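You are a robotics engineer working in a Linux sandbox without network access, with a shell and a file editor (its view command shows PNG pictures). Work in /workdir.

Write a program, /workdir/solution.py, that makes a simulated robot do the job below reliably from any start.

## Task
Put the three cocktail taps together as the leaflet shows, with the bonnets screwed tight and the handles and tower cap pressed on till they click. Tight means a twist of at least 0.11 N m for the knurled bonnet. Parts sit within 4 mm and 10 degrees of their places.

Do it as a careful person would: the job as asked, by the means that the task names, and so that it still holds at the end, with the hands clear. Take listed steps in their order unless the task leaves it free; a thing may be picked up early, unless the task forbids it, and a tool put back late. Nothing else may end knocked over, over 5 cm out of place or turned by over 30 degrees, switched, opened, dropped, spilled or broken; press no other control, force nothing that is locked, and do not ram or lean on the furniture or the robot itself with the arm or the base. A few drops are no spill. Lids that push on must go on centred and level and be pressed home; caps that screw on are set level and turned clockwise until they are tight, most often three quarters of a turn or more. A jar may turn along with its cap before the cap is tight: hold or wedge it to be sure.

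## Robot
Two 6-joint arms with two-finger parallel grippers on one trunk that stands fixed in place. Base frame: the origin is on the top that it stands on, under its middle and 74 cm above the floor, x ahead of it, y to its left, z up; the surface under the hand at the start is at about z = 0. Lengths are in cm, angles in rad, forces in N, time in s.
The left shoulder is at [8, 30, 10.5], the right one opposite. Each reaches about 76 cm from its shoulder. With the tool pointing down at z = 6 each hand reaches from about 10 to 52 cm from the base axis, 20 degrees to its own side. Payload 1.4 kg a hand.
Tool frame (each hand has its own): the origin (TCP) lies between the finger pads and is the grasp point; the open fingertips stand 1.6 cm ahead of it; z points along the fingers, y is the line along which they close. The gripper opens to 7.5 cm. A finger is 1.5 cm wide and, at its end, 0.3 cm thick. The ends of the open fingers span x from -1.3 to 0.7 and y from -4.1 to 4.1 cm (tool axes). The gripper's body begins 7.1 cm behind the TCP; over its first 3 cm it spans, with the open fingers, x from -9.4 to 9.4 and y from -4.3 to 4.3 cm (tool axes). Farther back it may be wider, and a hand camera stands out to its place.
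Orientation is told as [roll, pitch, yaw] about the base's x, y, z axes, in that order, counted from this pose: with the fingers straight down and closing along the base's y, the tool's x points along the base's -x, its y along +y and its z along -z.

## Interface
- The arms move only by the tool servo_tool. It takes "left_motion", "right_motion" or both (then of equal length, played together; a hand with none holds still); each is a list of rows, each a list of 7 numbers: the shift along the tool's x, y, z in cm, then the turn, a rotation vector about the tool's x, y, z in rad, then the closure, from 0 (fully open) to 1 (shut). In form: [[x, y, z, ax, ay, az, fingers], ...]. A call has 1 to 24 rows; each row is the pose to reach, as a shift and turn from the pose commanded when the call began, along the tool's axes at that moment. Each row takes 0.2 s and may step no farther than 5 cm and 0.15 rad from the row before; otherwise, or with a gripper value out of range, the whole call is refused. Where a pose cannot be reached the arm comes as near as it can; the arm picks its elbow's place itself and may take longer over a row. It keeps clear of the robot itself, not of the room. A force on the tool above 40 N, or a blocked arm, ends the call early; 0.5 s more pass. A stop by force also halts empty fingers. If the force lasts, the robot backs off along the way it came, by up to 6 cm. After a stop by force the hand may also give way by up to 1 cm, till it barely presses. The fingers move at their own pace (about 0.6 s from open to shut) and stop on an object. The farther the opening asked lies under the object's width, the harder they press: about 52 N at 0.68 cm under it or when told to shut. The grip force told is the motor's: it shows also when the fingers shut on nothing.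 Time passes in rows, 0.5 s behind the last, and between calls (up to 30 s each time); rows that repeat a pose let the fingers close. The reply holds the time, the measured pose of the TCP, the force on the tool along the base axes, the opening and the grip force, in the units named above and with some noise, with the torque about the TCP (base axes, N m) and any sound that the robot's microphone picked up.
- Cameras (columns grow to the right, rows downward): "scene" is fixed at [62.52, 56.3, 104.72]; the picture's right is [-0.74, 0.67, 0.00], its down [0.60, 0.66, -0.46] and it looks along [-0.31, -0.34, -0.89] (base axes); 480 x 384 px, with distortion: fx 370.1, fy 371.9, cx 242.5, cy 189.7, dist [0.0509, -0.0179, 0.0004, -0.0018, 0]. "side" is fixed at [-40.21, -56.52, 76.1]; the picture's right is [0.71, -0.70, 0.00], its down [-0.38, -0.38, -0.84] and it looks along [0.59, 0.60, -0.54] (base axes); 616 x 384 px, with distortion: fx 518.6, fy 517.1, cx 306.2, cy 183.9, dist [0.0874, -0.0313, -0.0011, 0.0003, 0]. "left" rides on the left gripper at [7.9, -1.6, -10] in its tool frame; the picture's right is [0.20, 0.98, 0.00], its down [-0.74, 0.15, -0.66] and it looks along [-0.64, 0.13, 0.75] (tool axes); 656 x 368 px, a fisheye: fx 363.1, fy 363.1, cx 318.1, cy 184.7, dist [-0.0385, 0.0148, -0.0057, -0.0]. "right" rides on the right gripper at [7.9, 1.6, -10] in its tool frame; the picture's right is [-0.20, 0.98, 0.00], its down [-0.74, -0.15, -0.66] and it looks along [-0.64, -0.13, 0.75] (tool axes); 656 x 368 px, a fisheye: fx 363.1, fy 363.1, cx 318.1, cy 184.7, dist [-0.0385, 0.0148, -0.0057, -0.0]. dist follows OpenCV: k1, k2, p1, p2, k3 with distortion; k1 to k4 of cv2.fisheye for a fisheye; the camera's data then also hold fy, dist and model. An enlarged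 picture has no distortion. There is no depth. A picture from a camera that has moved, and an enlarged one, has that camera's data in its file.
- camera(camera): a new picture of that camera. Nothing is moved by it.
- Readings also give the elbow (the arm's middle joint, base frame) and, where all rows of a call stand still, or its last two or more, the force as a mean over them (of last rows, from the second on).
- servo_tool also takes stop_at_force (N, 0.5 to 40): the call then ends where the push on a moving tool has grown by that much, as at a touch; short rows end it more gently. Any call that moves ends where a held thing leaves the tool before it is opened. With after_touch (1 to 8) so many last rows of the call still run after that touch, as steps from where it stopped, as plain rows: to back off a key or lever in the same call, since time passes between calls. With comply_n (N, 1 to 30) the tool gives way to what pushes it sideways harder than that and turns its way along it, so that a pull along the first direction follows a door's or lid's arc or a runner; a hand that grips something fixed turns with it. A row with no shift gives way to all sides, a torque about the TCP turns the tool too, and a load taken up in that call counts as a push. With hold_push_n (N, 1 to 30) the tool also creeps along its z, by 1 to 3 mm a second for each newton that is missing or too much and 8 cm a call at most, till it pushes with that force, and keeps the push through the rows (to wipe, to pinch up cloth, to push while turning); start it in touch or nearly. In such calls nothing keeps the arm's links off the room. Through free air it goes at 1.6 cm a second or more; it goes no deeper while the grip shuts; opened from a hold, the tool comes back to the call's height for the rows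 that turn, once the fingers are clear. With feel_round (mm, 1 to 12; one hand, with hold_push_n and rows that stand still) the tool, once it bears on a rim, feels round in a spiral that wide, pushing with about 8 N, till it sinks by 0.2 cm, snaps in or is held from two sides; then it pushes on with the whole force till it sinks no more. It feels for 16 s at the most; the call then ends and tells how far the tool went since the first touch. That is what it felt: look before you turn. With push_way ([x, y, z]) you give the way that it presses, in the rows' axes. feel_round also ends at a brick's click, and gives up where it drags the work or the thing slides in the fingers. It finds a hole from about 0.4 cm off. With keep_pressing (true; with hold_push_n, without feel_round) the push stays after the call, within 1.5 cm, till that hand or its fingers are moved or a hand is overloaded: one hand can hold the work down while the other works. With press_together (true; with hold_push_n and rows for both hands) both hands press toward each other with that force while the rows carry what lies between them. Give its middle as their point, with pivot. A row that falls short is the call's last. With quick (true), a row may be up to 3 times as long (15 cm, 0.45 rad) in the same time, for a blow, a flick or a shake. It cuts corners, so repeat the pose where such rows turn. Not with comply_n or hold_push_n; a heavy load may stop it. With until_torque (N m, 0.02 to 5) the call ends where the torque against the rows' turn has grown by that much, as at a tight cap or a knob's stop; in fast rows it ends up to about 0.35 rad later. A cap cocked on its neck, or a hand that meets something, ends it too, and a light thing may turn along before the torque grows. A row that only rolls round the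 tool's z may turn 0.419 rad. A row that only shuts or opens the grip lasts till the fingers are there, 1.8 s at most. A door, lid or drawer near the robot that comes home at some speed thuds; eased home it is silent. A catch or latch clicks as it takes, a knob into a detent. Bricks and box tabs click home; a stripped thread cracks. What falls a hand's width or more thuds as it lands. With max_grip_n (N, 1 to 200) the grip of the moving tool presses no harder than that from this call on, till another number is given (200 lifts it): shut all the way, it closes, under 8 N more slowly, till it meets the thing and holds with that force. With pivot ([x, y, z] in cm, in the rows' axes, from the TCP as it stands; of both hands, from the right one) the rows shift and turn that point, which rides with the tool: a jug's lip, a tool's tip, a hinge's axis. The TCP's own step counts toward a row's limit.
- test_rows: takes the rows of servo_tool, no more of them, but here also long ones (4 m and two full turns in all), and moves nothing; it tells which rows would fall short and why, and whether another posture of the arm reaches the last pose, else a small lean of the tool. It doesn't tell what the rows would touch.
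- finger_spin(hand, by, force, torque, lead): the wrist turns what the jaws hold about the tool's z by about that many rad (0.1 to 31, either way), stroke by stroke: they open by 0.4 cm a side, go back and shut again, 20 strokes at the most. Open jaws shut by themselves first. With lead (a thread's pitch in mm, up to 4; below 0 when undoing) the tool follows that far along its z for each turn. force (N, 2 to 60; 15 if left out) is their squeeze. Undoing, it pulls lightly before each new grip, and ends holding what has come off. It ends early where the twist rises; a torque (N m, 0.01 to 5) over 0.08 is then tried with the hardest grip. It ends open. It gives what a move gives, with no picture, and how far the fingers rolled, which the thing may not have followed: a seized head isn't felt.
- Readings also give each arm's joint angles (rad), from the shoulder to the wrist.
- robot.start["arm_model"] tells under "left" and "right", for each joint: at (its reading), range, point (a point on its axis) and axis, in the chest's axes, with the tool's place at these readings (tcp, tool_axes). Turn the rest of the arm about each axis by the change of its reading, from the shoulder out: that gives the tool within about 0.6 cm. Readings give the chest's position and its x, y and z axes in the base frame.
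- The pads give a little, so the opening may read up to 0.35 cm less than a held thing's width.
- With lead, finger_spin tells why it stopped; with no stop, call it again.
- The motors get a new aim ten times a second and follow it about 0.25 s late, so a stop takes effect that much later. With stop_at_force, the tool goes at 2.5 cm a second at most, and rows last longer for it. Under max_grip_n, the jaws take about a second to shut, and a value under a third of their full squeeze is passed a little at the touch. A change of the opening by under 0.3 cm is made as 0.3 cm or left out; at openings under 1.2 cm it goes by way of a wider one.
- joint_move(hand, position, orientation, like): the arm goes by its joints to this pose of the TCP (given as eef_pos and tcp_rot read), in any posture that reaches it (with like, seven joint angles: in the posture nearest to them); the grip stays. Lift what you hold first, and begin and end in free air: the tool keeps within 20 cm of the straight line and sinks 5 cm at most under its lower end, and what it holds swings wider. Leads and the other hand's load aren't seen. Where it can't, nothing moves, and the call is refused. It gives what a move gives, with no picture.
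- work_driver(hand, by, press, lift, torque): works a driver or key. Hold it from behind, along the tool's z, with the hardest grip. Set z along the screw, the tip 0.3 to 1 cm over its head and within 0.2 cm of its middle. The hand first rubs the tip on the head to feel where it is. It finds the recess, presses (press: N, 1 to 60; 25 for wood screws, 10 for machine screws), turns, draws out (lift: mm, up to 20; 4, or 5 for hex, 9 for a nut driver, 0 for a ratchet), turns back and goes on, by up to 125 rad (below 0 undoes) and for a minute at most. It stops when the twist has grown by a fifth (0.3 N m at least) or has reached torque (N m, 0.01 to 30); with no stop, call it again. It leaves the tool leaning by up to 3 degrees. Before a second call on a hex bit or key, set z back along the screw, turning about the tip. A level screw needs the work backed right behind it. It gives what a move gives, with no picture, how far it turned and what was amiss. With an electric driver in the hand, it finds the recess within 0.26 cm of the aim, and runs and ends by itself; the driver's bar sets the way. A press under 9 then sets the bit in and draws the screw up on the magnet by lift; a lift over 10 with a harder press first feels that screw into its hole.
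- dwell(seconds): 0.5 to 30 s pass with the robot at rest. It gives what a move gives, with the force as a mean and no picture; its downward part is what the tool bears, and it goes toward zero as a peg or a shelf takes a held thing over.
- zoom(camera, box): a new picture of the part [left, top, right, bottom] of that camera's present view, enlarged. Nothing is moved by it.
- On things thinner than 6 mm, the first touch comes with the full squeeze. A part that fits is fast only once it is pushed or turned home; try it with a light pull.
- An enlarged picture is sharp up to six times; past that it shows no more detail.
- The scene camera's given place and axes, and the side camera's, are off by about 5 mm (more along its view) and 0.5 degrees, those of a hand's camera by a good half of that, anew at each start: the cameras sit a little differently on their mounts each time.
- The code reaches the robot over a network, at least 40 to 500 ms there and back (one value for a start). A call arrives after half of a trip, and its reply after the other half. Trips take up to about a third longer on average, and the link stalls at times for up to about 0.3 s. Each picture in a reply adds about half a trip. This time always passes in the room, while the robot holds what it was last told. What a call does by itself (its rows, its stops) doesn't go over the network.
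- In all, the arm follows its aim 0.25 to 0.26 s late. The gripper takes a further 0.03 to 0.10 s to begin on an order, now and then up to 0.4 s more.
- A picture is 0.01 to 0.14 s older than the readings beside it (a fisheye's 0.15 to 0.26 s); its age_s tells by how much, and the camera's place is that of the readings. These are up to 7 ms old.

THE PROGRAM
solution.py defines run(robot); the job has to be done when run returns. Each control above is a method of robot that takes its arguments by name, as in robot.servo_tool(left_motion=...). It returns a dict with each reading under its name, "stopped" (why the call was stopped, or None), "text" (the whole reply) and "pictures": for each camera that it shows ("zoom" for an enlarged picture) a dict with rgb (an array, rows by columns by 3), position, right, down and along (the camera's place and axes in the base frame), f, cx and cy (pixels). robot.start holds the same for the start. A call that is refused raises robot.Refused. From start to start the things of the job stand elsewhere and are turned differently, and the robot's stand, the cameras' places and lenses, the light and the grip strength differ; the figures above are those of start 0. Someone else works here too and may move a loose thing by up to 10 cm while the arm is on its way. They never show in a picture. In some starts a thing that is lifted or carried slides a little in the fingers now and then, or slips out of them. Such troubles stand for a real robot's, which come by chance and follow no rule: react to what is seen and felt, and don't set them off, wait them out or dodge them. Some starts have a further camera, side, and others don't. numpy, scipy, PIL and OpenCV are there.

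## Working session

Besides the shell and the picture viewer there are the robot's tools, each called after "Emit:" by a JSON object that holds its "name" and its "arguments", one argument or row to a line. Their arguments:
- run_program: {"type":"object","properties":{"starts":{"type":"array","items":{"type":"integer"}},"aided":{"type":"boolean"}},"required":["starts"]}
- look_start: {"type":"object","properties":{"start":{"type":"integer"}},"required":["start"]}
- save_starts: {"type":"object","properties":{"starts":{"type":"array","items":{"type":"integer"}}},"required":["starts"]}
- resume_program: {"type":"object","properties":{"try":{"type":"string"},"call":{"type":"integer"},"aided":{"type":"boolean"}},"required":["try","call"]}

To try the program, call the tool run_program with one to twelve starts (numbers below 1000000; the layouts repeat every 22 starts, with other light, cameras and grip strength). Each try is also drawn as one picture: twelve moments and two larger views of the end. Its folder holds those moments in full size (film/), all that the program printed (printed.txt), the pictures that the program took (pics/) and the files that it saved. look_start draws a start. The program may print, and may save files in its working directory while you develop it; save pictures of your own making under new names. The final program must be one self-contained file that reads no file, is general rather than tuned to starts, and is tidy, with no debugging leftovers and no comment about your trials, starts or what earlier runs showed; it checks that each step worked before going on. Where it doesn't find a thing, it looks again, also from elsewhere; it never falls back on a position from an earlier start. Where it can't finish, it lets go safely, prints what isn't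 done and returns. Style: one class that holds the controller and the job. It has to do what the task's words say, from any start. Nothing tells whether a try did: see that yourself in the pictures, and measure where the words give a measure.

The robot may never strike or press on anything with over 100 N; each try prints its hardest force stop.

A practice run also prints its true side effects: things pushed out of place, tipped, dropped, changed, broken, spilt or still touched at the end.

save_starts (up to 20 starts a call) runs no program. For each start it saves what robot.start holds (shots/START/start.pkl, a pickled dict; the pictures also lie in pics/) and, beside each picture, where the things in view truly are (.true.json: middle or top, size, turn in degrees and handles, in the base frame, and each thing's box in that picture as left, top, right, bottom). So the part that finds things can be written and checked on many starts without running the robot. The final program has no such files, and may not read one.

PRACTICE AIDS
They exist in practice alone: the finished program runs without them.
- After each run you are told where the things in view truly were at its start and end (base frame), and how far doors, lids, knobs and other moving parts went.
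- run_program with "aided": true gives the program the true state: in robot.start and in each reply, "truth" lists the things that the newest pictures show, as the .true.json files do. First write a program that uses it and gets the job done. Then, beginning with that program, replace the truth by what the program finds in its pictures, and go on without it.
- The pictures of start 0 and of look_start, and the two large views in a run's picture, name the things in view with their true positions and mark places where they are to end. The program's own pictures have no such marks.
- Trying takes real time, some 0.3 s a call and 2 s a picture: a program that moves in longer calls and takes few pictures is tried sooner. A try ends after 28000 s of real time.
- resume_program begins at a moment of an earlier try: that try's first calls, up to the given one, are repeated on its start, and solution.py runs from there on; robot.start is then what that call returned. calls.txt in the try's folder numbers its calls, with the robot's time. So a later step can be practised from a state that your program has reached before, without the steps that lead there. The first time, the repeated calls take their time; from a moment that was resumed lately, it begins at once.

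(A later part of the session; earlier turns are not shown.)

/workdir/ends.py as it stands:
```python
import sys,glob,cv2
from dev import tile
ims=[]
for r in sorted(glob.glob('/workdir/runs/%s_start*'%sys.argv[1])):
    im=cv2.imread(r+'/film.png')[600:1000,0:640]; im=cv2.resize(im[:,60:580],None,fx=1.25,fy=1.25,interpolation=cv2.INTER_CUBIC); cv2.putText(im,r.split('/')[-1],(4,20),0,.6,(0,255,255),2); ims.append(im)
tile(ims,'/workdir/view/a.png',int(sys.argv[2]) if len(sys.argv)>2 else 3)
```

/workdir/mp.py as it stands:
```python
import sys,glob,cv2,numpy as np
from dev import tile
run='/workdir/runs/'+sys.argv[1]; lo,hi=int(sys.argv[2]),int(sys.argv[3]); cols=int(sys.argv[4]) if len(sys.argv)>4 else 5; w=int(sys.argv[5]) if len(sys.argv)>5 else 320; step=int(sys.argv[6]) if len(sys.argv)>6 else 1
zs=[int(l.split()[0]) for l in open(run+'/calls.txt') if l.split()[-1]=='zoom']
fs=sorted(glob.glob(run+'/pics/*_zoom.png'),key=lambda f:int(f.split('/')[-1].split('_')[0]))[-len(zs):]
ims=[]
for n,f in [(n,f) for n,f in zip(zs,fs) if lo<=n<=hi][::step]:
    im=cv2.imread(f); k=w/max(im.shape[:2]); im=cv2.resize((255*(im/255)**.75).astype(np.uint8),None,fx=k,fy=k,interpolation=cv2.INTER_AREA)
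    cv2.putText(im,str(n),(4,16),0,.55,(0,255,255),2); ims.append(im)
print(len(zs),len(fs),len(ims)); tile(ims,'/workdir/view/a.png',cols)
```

View /workdir/view/a.png

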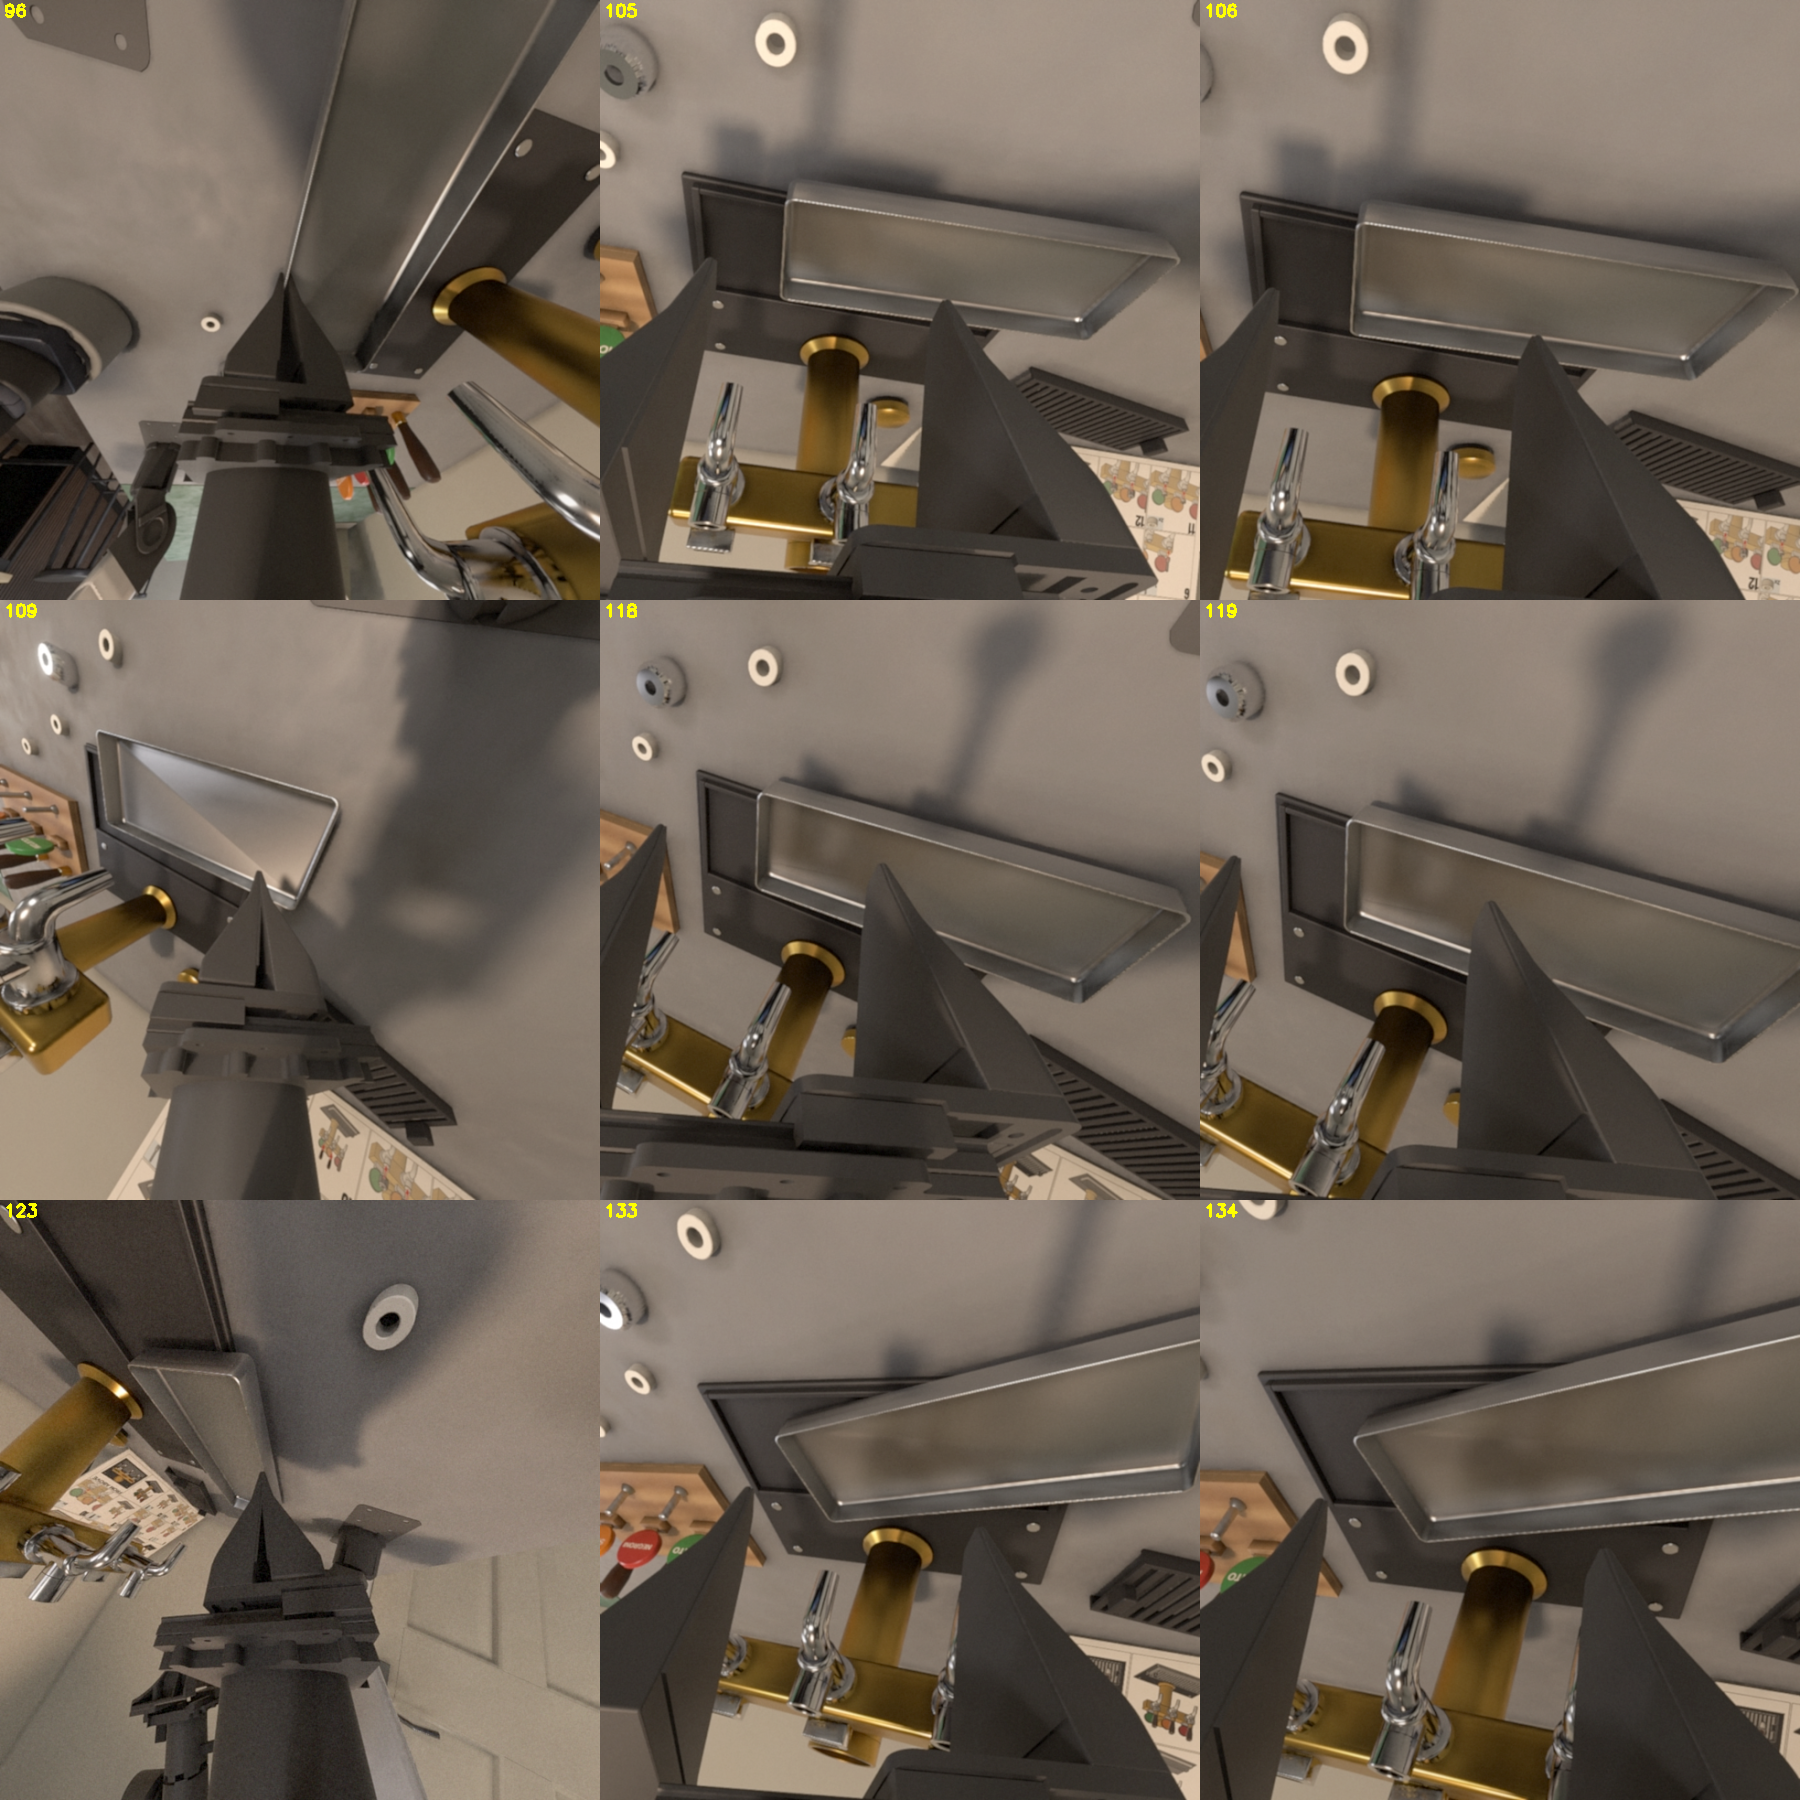

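Emit:
{"name": "run_program", "arguments": {
  "starts": [454,455,460,453,461,442]
}}

```text
start 454: the program ran to its end; ended at 1953 s after 866 calls; force stops 0; side effects: none; picture: runs/054_start454/film.png
truly, at the start (base frame, cm): drip tray middle [23.4, 43.1, 1.1], turned -89.0 degrees; drip grate middle [37.2, 42.6, 1.6], turned -89.0 degrees; negroni badge middle [40.6, -17.9, 4.7], turned -106.0 degrees; valve lever middle [37.5, -9.7, 2.8], turned -106.0 degrees; nylon bush middle [13.3, 0.9, 0.5], turned -122.0 degrees; spritz badge middle [38.6, -24.6, 4.7], turned -106.0 degrees; valve lever middle [35.6, -16.4, 2.8], turned -106.0 degrees; mojito badge middle [42.5, -11.1, 4.7], turned -106.0 degrees; valve lever middle [33.6, -23.1, 2.8], turned -106.0 degrees; nylon bush middle [17.8, -27.8, 0.5], turned -85.0 degrees; tower cap middle [47.5, 31.7, 1.5], turned -79.0 degrees; knurled bonnet middle [13.2, -4.5, 1.1], turned -103.0 degrees; tap handle middle [47.5, -12.6, 5.5], turned -106.0 degrees; knurled bonnet middle [16.4, -12.7, 1.1], turned -57.0 degrees; tap handle middle [45.6, -19.3, 5.5], turned -106.0 degrees; knurled bonnet middle [18.1, -21.3, 1.1], turned -75.0 degrees
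truly, at the end (base frame, cm): drip tray middle [27.4, 10.6, 1.7], turned -90.0 degrees; drip grate middle [27.5, 10.5, 2.6], turned -90.0 degrees; negroni badge middle [34.5, 18.3, 21.9], turned -92.0 degrees; spritz badge middle [34.5, 10.5, 21.9], turned -90.0 degrees; mojito badge middle [34.5, 2.7, 21.9], turned -91.0 degrees; valve lever middle [29.3, 2.7, 20.1], turned -61.0 degrees; tower cap middle [39.3, 10.5, 20.5], turned -120.0 degrees; knurled bonnet middle [29.3, 10.5, 19.7], turned -133.0 degrees; tap handle middle [29.3, 2.7, 25.0], turned -72.0 degrees; knurled bonnet middle [29.3, 18.3, 19.7], turned 3.0 degrees; tap handle middle [29.3, 10.5, 25.0], turned -57.0 degrees; tap handle middle [29.3, 18.3, 25.0], turned -41.0 degrees; drying board middle [40.5, -17.9, 1.4], turned -106.0 degrees; tap leaflet middle [63.1, 46.1, 13.3], turned -88.0 degrees; absinthe glass middle [36.0, -72.5, 4.4], turned -90.0 degrees
Setback: the cap is not where it was
All parts are mounted.

start 455: the program ran to its end; ended at 1860 s after 913 calls; force stops 0; side effects: none; picture: runs/054_start455/film.png
truly, at the start (base frame, cm): drip tray middle [21.7, 40.7, 1.1], turned -91.0 degrees; drip grate middle [36.5, 40.4, 1.6], turned -102.0 degrees; negroni badge middle [46.2, -18.5, 4.7], turned -106.0 degrees; valve lever middle [43.1, -10.3, 2.8], turned -106.0 degrees; nylon bush middle [18.7, -8.4, 0.5], turned -91.0 degrees; spritz badge middle [44.3, -25.2, 4.7], turned -106.0 degrees; valve lever middle [41.2, -17.1, 2.8], turned -106.0 degrees; nylon bush middle [18.9, -15.0, 0.5], turned -58.0 degrees; mojito badge middle [48.1, -11.8, 4.7], turned -106.0 degrees; valve lever middle [39.3, -23.8, 2.8], turned -106.0 degrees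; nylon bush middle [28.9, -24.8, 0.5], turned -69.0 degrees; tower cap middle [48.3, 32.7, 1.5], turned -80.0 degrees; knurled bonnet middle [10.7, -8.7, 1.1], turned -116.0 degrees; tap handle middle [53.1, -13.2, 5.5], turned -106.0 degrees; knurled bonnet middle [32.7, -14.4, 1.1], turned -103.0 degrees; tap handle middle [51.2, -19.9, 5.5], turned -106.0 degrees
truly, at the end (base frame, cm): drip tray middle [27.4, 10.4, 1.7], turned -90.0 degrees; drip grate middle [27.5, 10.4, 2.6], turned -90.0 degrees; negroni badge middle [34.5, 18.3, 21.9], turned -91.0 degrees; valve lever middle [29.3, 10.5, 20.1], turned -67.0 degrees; nylon bush middle [29.3, 2.7, 19.9], turned 70.0 degrees; spritz badge middle [34.5, 10.5, 21.9], turned -89.0 degrees; valve lever middle [29.3, 18.3, 20.1], turned -50.0 degrees; nylon bush middle [29.3, 18.3, 19.9], turned -3.0 degrees; mojito badge middle [34.6, 2.7, 21.9], turned -89.0 degrees; valve lever middle [29.3, 2.7, 20.1], turned -64.0 degrees; nylon bush middle [29.3, 10.5, 19.9], turned -50.0 degrees; tower cap middle [39.3, 10.5, 20.5], turned -111.0 degrees; knurled bonnet middle [29.3, 2.7, 19.7], turned -85.0 degrees; tap handle middle [29.3, 2.7, 25.0], turned -71.0 degrees; knurled bonnet middle [29.3, 18.3, 19.7], turned -72.0 degrees; tap handle middle [29.3, 10.5, 25.0], turned -61.0 degrees
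Setback: the bush does not show in the hand
Setback: the bush does not show in the hand
Setback: the bush does not show in the hand
Setback: the bush does not show in the hand
All parts are mounted.

start 460: the program ran to its end; ended at 1776 s after 838 calls; force stops 0; side effects: none; picture: runs/054_start460/film.png
truly, at the start (base frame, cm): drip tray middle [22.1, 40.8, 1.1], turned -90.0 degrees; drip grate middle [35.7, 45.1, 1.6], turned -91.0 degrees; negroni badge middle [44.6, -20.5, 4.7], turned -122.0 degrees; valve lever middle [43.9, -11.8, 2.8], turned -122.0 degrees; nylon bush middle [17.1, 0.4, 0.5], turned -104.0 degrees; spritz badge middle [40.9, -26.4, 4.7], turned -122.0 degrees; valve lever middle [40.2, -17.7, 2.8], turned -122.0 degrees; nylon bush middle [28.6, -19.7, 0.5], turned -58.0 degrees; mojito badge middle [48.3, -14.5, 4.7], turned -122.0 degrees; valve lever middle [36.5, -23.7, 2.8], turned -122.0 degrees; nylon bush middle [24.4, -30.5, 0.5], turned -80.0 degrees; tower cap middle [47.0, 30.5, 1.5], turned -90.0 degrees; knurled bonnet middle [24.1, -12.5, 1.1], turned -118.0 degrees; tap handle middle [52.7, -17.3, 5.5], turned -122.0 degrees; knurled bonnet middle [15.3, -21.1, 1.1], turned -116.0 degrees; tap handle middle [49.0, -23.2, 5.5], turned -122.0 degrees
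truly, at the end (base frame, cm): drip tray middle [27.4, 10.4, 1.7], turned -90.0 degrees; drip grate middle [27.6, 10.4, 2.6], turned -90.0 degrees; negroni badge middle [34.5, 18.3, 21.9], turned -91.0 degrees; valve lever middle [29.3, 10.5, 20.1], turned -86.0 degrees; nylon bush middle [29.3, 18.3, 19.9], turned -86.0 degrees; spritz badge middle [34.5, 10.5, 21.9], turned -92.0 degrees; valve lever middle [29.3, 18.3, 20.1], turned -120.0 degrees; nylon bush middle [29.3, 10.5, 19.9], turned -54.0 degrees; mojito badge middle [34.6, 2.7, 21.9], turned -91.0 degrees; valve lever middle [29.3, 2.7, 20.1], turned -70.0 degrees; nylon bush middle [29.3, 2.7, 19.9], turned 20.0 degrees; tower cap middle [39.3, 10.5, 20.5], turned -120.0 degrees; knurled bonnet middle [29.3, 18.3, 19.7], turned -74.0 degrees; tap handle middle [29.3, 2.7, 25.0], turned -80.0 degrees; knurled bonnet middle [29.3, 2.7, 19.7], turned -26.0 degrees; tap handle middle [29.3, 10.5, 25.0], turned -71.0 degrees
All parts are mounted.

start 453: the program ran to its end; ended at 1664 s after 777 calls; force stops 0; side effects: none; picture: runs/054_start453/film.png
truly, at the start (base frame, cm): drip tray middle [23.0, 32.5, 1.1], turned -103.0 degrees; drip grate middle [36.9, 29.2, 1.6], turned -93.0 degrees; negroni badge middle [45.3, -27.9, 4.7], turned -67.0 degrees; valve lever middle [37.7, -23.6, 2.8], turned -67.0 degrees; nylon bush middle [15.2, -13.1, 0.5], turned -80.0 degrees; spritz badge middle [48.0, -34.4, 4.7], turned -67.0 degrees; valve lever middle [40.5, -30.0, 2.8], turned -67.0 degrees; nylon bush middle [22.8, -31.3, 0.5], turned -107.0 degrees; mojito badge middle [42.5, -21.5, 4.7], turned -67.0 degrees; valve lever middle [43.3, -36.4, 2.8], turned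 -67.0 degrees; nylon bush middle [26.5, -37.2, 0.5], turned -66.0 degrees; tower cap middle [47.0, 20.5, 1.5], turned -90.0 degrees; knurled bonnet middle [10.5, -14.5, 1.1], turned -123.0 degrees; tap handle middle [47.3, -19.5, 5.5], turned -67.0 degrees; knurled bonnet middle [16.4, -30.7, 1.1], turned -56.0 degrees; tap handle middle [50.0, -25.9, 5.5], turned -67.0 degrees
truly, at the end (base frame, cm): drip tray middle [27.2, 0.4, 1.7], turned -90.0 degrees; drip grate middle [27.3, 0.3, 2.6], turned -90.0 degrees; negroni badge middle [34.6, 8.3, 21.9], turned -90.0 degrees; valve lever middle [29.3, -7.3, 20.1], turned -31.0 degrees; nylon bush middle [29.3, 8.3, 19.9], turned -33.0 degrees; spritz badge middle [34.7, 0.5, 21.9], turned -90.0 degrees; valve lever middle [29.3, 0.5, 20.1], turned -9.0 degrees; nylon bush middle [29.3, -7.3, 19.9], turned -98.0 degrees; mojito badge middle [34.5, -7.3, 21.9], turned -88.0 degrees; valve lever middle [29.3, 8.3, 20.1], turned 5.0 degrees; nylon bush middle [29.3, 0.5, 19.9], turned 47.0 degrees; tower cap middle [39.3, 0.5, 20.5], turned -120.0 degrees; knurled bonnet middle [29.3, 8.3, 19.7], turned -71.0 degrees; tap handle middle [29.3, 8.3, 25.0], turned -21.0 degrees; knurled bonnet middle [29.3, -7.3, 19.7], turned 124.0 degrees; tap handle middle [29.3, -7.3, 25.0], turned -21.0 degrees
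All parts are mounted.

start 461: the program ran to its end; ended at 1860 s after 837 calls; force stops 0; side effects: none; picture: runs/054_start461/film.png
truly, at the start (base frame, cm): drip tray middle [21.9, 43.3, 1.1], turned -85.0 degrees; drip grate middle [39.0, 38.1, 1.6], turned -97.0 degrees; negroni badge middle [40.3, -22.8, 4.7], turned -64.0 degrees; valve lever middle [32.6, -18.7, 2.8], turned -64.0 degrees; nylon bush middle [15.7, 3.3, 0.5], turned -61.0 degrees; spritz badge middle [43.3, -29.1, 4.7], turned -64.0 degrees; valve lever middle [35.6, -25.0, 2.8], turned -64.0 degrees; nylon bush middle [24.8, -18.0, 0.5], turned -121.0 degrees; mojito badge middle [37.2, -16.5, 4.7], turned -64.0 degrees; valve lever middle [38.6, -31.3, 2.8], turned -64.0 degrees; nylon bush middle [18.2, -21.3, 0.5], turned -126.0 degrees; tower cap middle [49.1, 28.4, 1.5], turned -99.0 degrees; knurled bonnet middle [12.5, -3.0, 1.1], turned -128.0 degrees; tap handle middle [41.9, -14.2, 5.5], turned -64.0 degrees; knurled bonnet middle [14.1, -13.8, 1.1], turned -115.0 degrees; tap handle middle [45.0, -20.5, 5.5], turned -64.0 degrees
truly, at the end (base frame, cm): drip tray middle [27.2, 10.4, 1.7], turned -90.0 degrees; drip grate middle [27.4, 10.4, 2.6], turned -90.0 degrees; negroni badge middle [34.5, 18.3, 21.9], turned -92.0 degrees; valve lever middle [29.3, 18.3, 20.1], turned -29.0 degrees; nylon bush middle [29.3, 10.5, 19.9], turned -67.0 degrees; spritz badge middle [34.5, 10.5, 21.9], turned -89.0 degrees; valve lever middle [29.3, 2.7, 20.1], turned -10.0 degrees; mojito badge middle [34.6, 2.7, 21.9], turned -89.0 degrees; valve lever middle [29.3, 10.5, 20.1], turned -2.0 degrees; tower cap middle [39.3, 10.5, 20.5], turned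 -129.0 degrees; knurled bonnet middle [29.3, 10.5, 19.7], turned -137.0 degrees; tap handle middle [29.3, 18.3, 25.0], turned -71.0 degrees; knurled bonnet middle [29.3, 18.3, 19.7], turned -63.0 degrees; tap handle middle [29.3, 10.5, 25.0], turned -20.0 degrees; knurled bonnet middle [29.3, 2.7, 19.7], turned -15.0 degrees; tap handle middle [29.3, 2.7, 25.0], turned -9.0 degrees
All parts are mounted.

start 442: the program ran to its end; ended at 2145 s after 858 calls; force stops 0; side effects: none; picture: runs/054_start442/film.png
truly, at the start (base frame, cm): drip tray middle [21.2, 13.6, 1.1], turned -124.0 degrees; drip grate middle [38.3, 21.1, 1.6], turned -93.0 degrees; negroni badge middle [44.9, -36.9, 4.7], turned -90.0 degrees; valve lever middle [39.7, -29.9, 2.8], turned -90.0 degrees; nylon bush middle [25.0, -28.4, 0.5], turned -82.0 degrees; spritz badge middle [44.8, -43.9, 4.7], turned -90.0 degrees; valve lever middle [39.7, -36.9, 2.8], turned -90.0 degrees; nylon bush middle [18.2, -28.8, 0.5], turned -85.0 degrees; mojito badge middle [44.9, -29.9, 4.7], turned -90.0 degrees; valve lever middle [39.6, -43.9, 2.8], turned -90.0 degrees; nylon bush middle [34.0, -49.8, 0.5], turned -83.0 degrees; tower cap middle [48.3, 13.6, 1.5], turned -68.0 degrees; knurled bonnet middle [29.6, -27.4, 1.1], turned -70.0 degrees; tap handle middle [50.1, -29.9, 5.5], turned -90.0 degrees; knurled bonnet middle [16.2, -41.3, 1.1], turned -92.0 degrees; tap handle middle [50.1, -36.9, 5.5], turned -90.0 degrees
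truly, at the end (base frame, cm): drip tray middle [27.4, -9.6, 1.7], turned -90.0 degrees; drip grate middle [27.5, -9.6, 2.6], turned -90.0 degrees; negroni badge middle [34.5, -1.7, 21.9], turned -89.0 degrees; valve lever middle [29.3, -17.3, 20.1], turned -59.0 degrees; nylon bush middle [29.3, -17.3, 19.9], turned -40.0 degrees; spritz badge middle [34.5, -9.5, 21.9], turned -88.0 degrees; valve lever middle [29.3, -9.5, 20.1], turned -31.0 degrees; nylon bush middle [29.3, -9.5, 19.9], turned 26.0 degrees; mojito badge middle [34.5, -17.3, 21.9], turned -87.0 degrees; valve lever middle [29.3, -1.7, 20.1], turned -35.0 degrees; nylon bush middle [29.4, -1.7, 19.9], turned -26.0 degrees; tower cap middle [39.3, -9.5, 20.5], turned -98.0 degrees; knurled bonnet middle [29.3, -1.7, 19.7], turned -47.0 degrees; tap handle middle [29.3, -1.7, 25.0], turned -41.0 degrees; knurled bonnet middle [29.3, -17.3, 19.7], turned 25.0 degrees; tap handle middle [29.3, -9.5, 25.0], turned -36.0 degrees
Setback: the bonnet slipped out of the fingers
All parts are mounted.
```

```bash
cd /workdir && md5sum solution.py runs/053_start*/solution.py runs/054_start*/solution.py && python3 ends.py 054 && cp view/a.png view/b.png && python3 mp.py 054_start455 280 720 14 130 1
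```

```text
5f60a95376fdc731e2ef5991e9ddced0  solution.py
5f60a95376fdc731e2ef5991e9ddced0  runs/053_start441/solution.py
5f60a95376fdc731e2ef5991e9ddced0  runs/053_start444/solution.py
5f60a95376fdc731e2ef5991e9ddced0  runs/053_start446/solution.py
5f60a95376fdc731e2ef5991e9ddced0  runs/053_start447/solution.py
5f60a95376fdc731e2ef5991e9ddced0  runs/053_start449/solution.py
5f60a95376fdc731e2ef5991e9ddced0  runs/053_start451/solution.py
5f60a95376fdc731e2ef5991e9ddced0  runs/054_start442/solution.py
5f60a95376fdc731e2ef5991e9ddced0  runs/054_start453/solution.py
5f60a95376fdc731e2ef5991e9ddced0  runs/054_start454/solution.py
5f60a95376fdc731e2ef5991e9ddced0  runs/054_start455/solution.py
5f60a95376fdc731e2ef5991e9ddced0  runs/054_start460/solution.py
5f60a95376fdc731e2ef5991e9ddced0  runs/054_start461/solution.py
201 201 82
```

View /workdir/view/b.png

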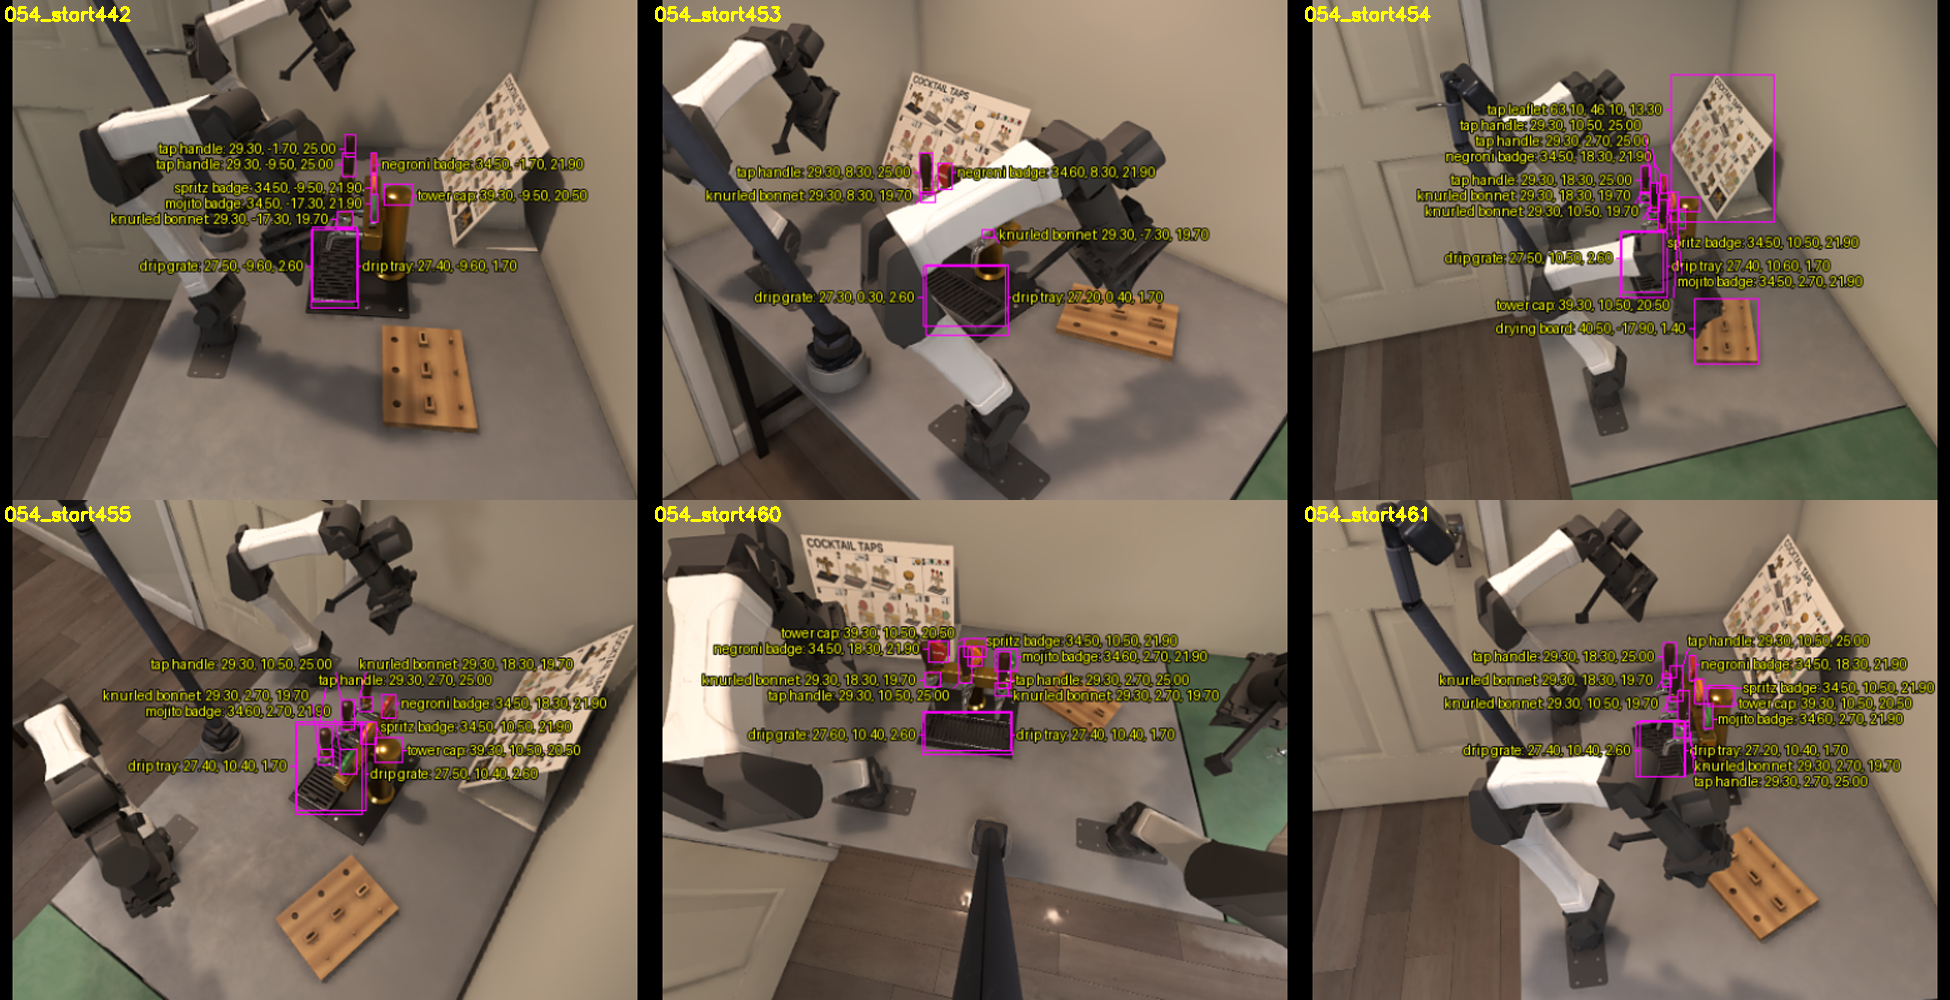

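View /workdir/view/a.png

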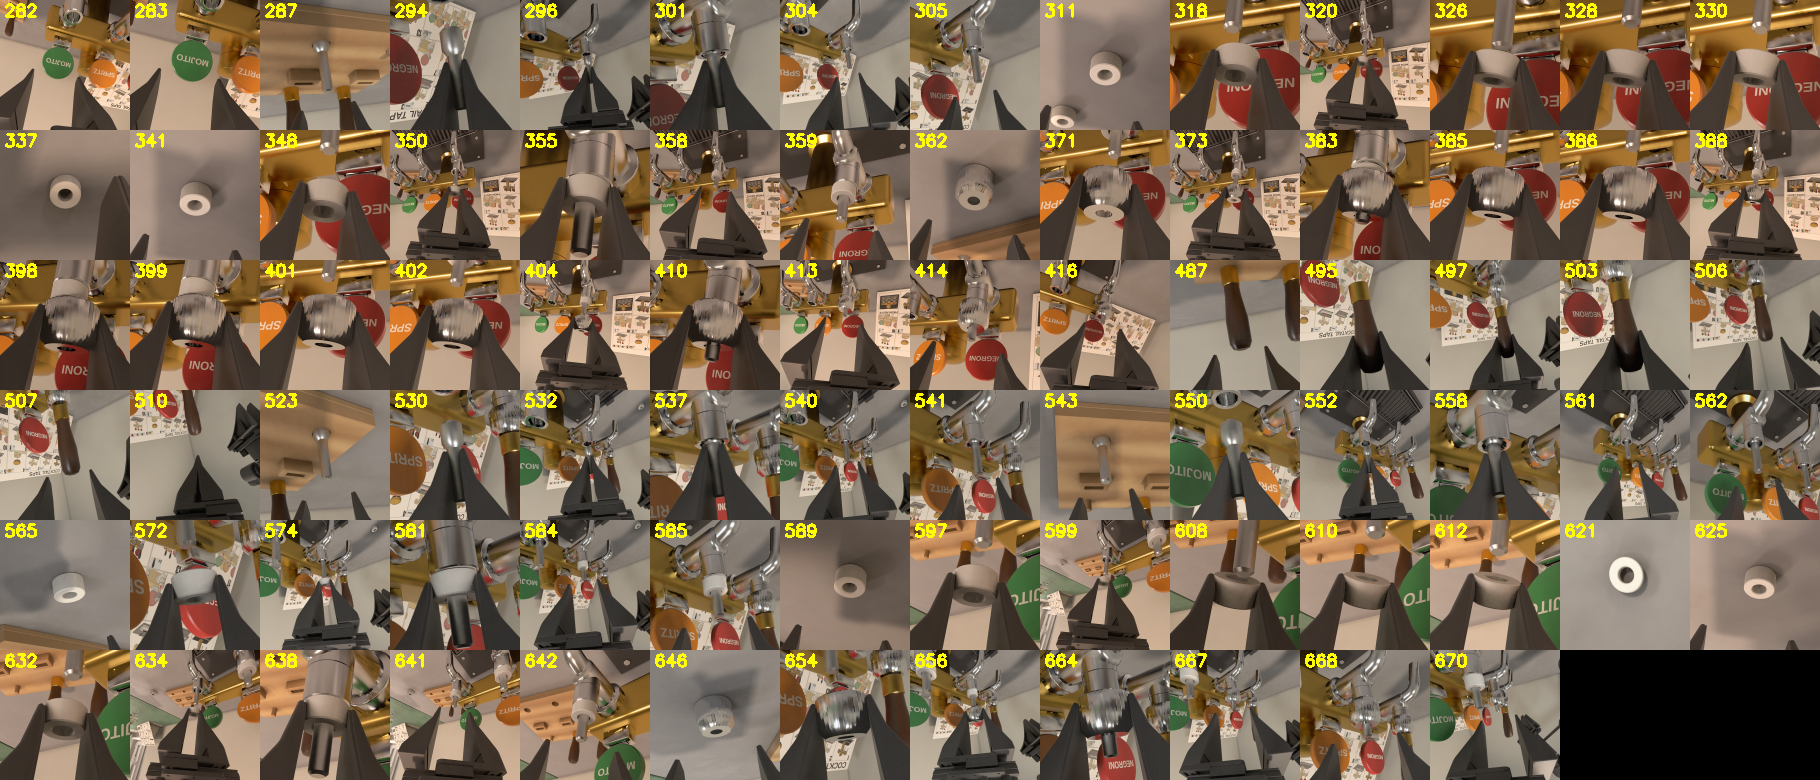

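```bash
cd /workdir && md5sum solution.py old/solution_053.py && python3 -m py_compile solution.py && echo compiled && grep -nE "open\(|pickle|np\.load|imread|imwrite|truth|\.true" solution.py | head; grep -c "^class " solution.py; wc -l solution.py
```

```text
5f60a95376fdc731e2ef5991e9ddced0  solution.py
5f60a95376fdc731e2ef5991e9ddced0  old/solution_053.py
compiled
1
2292 solution.py
```

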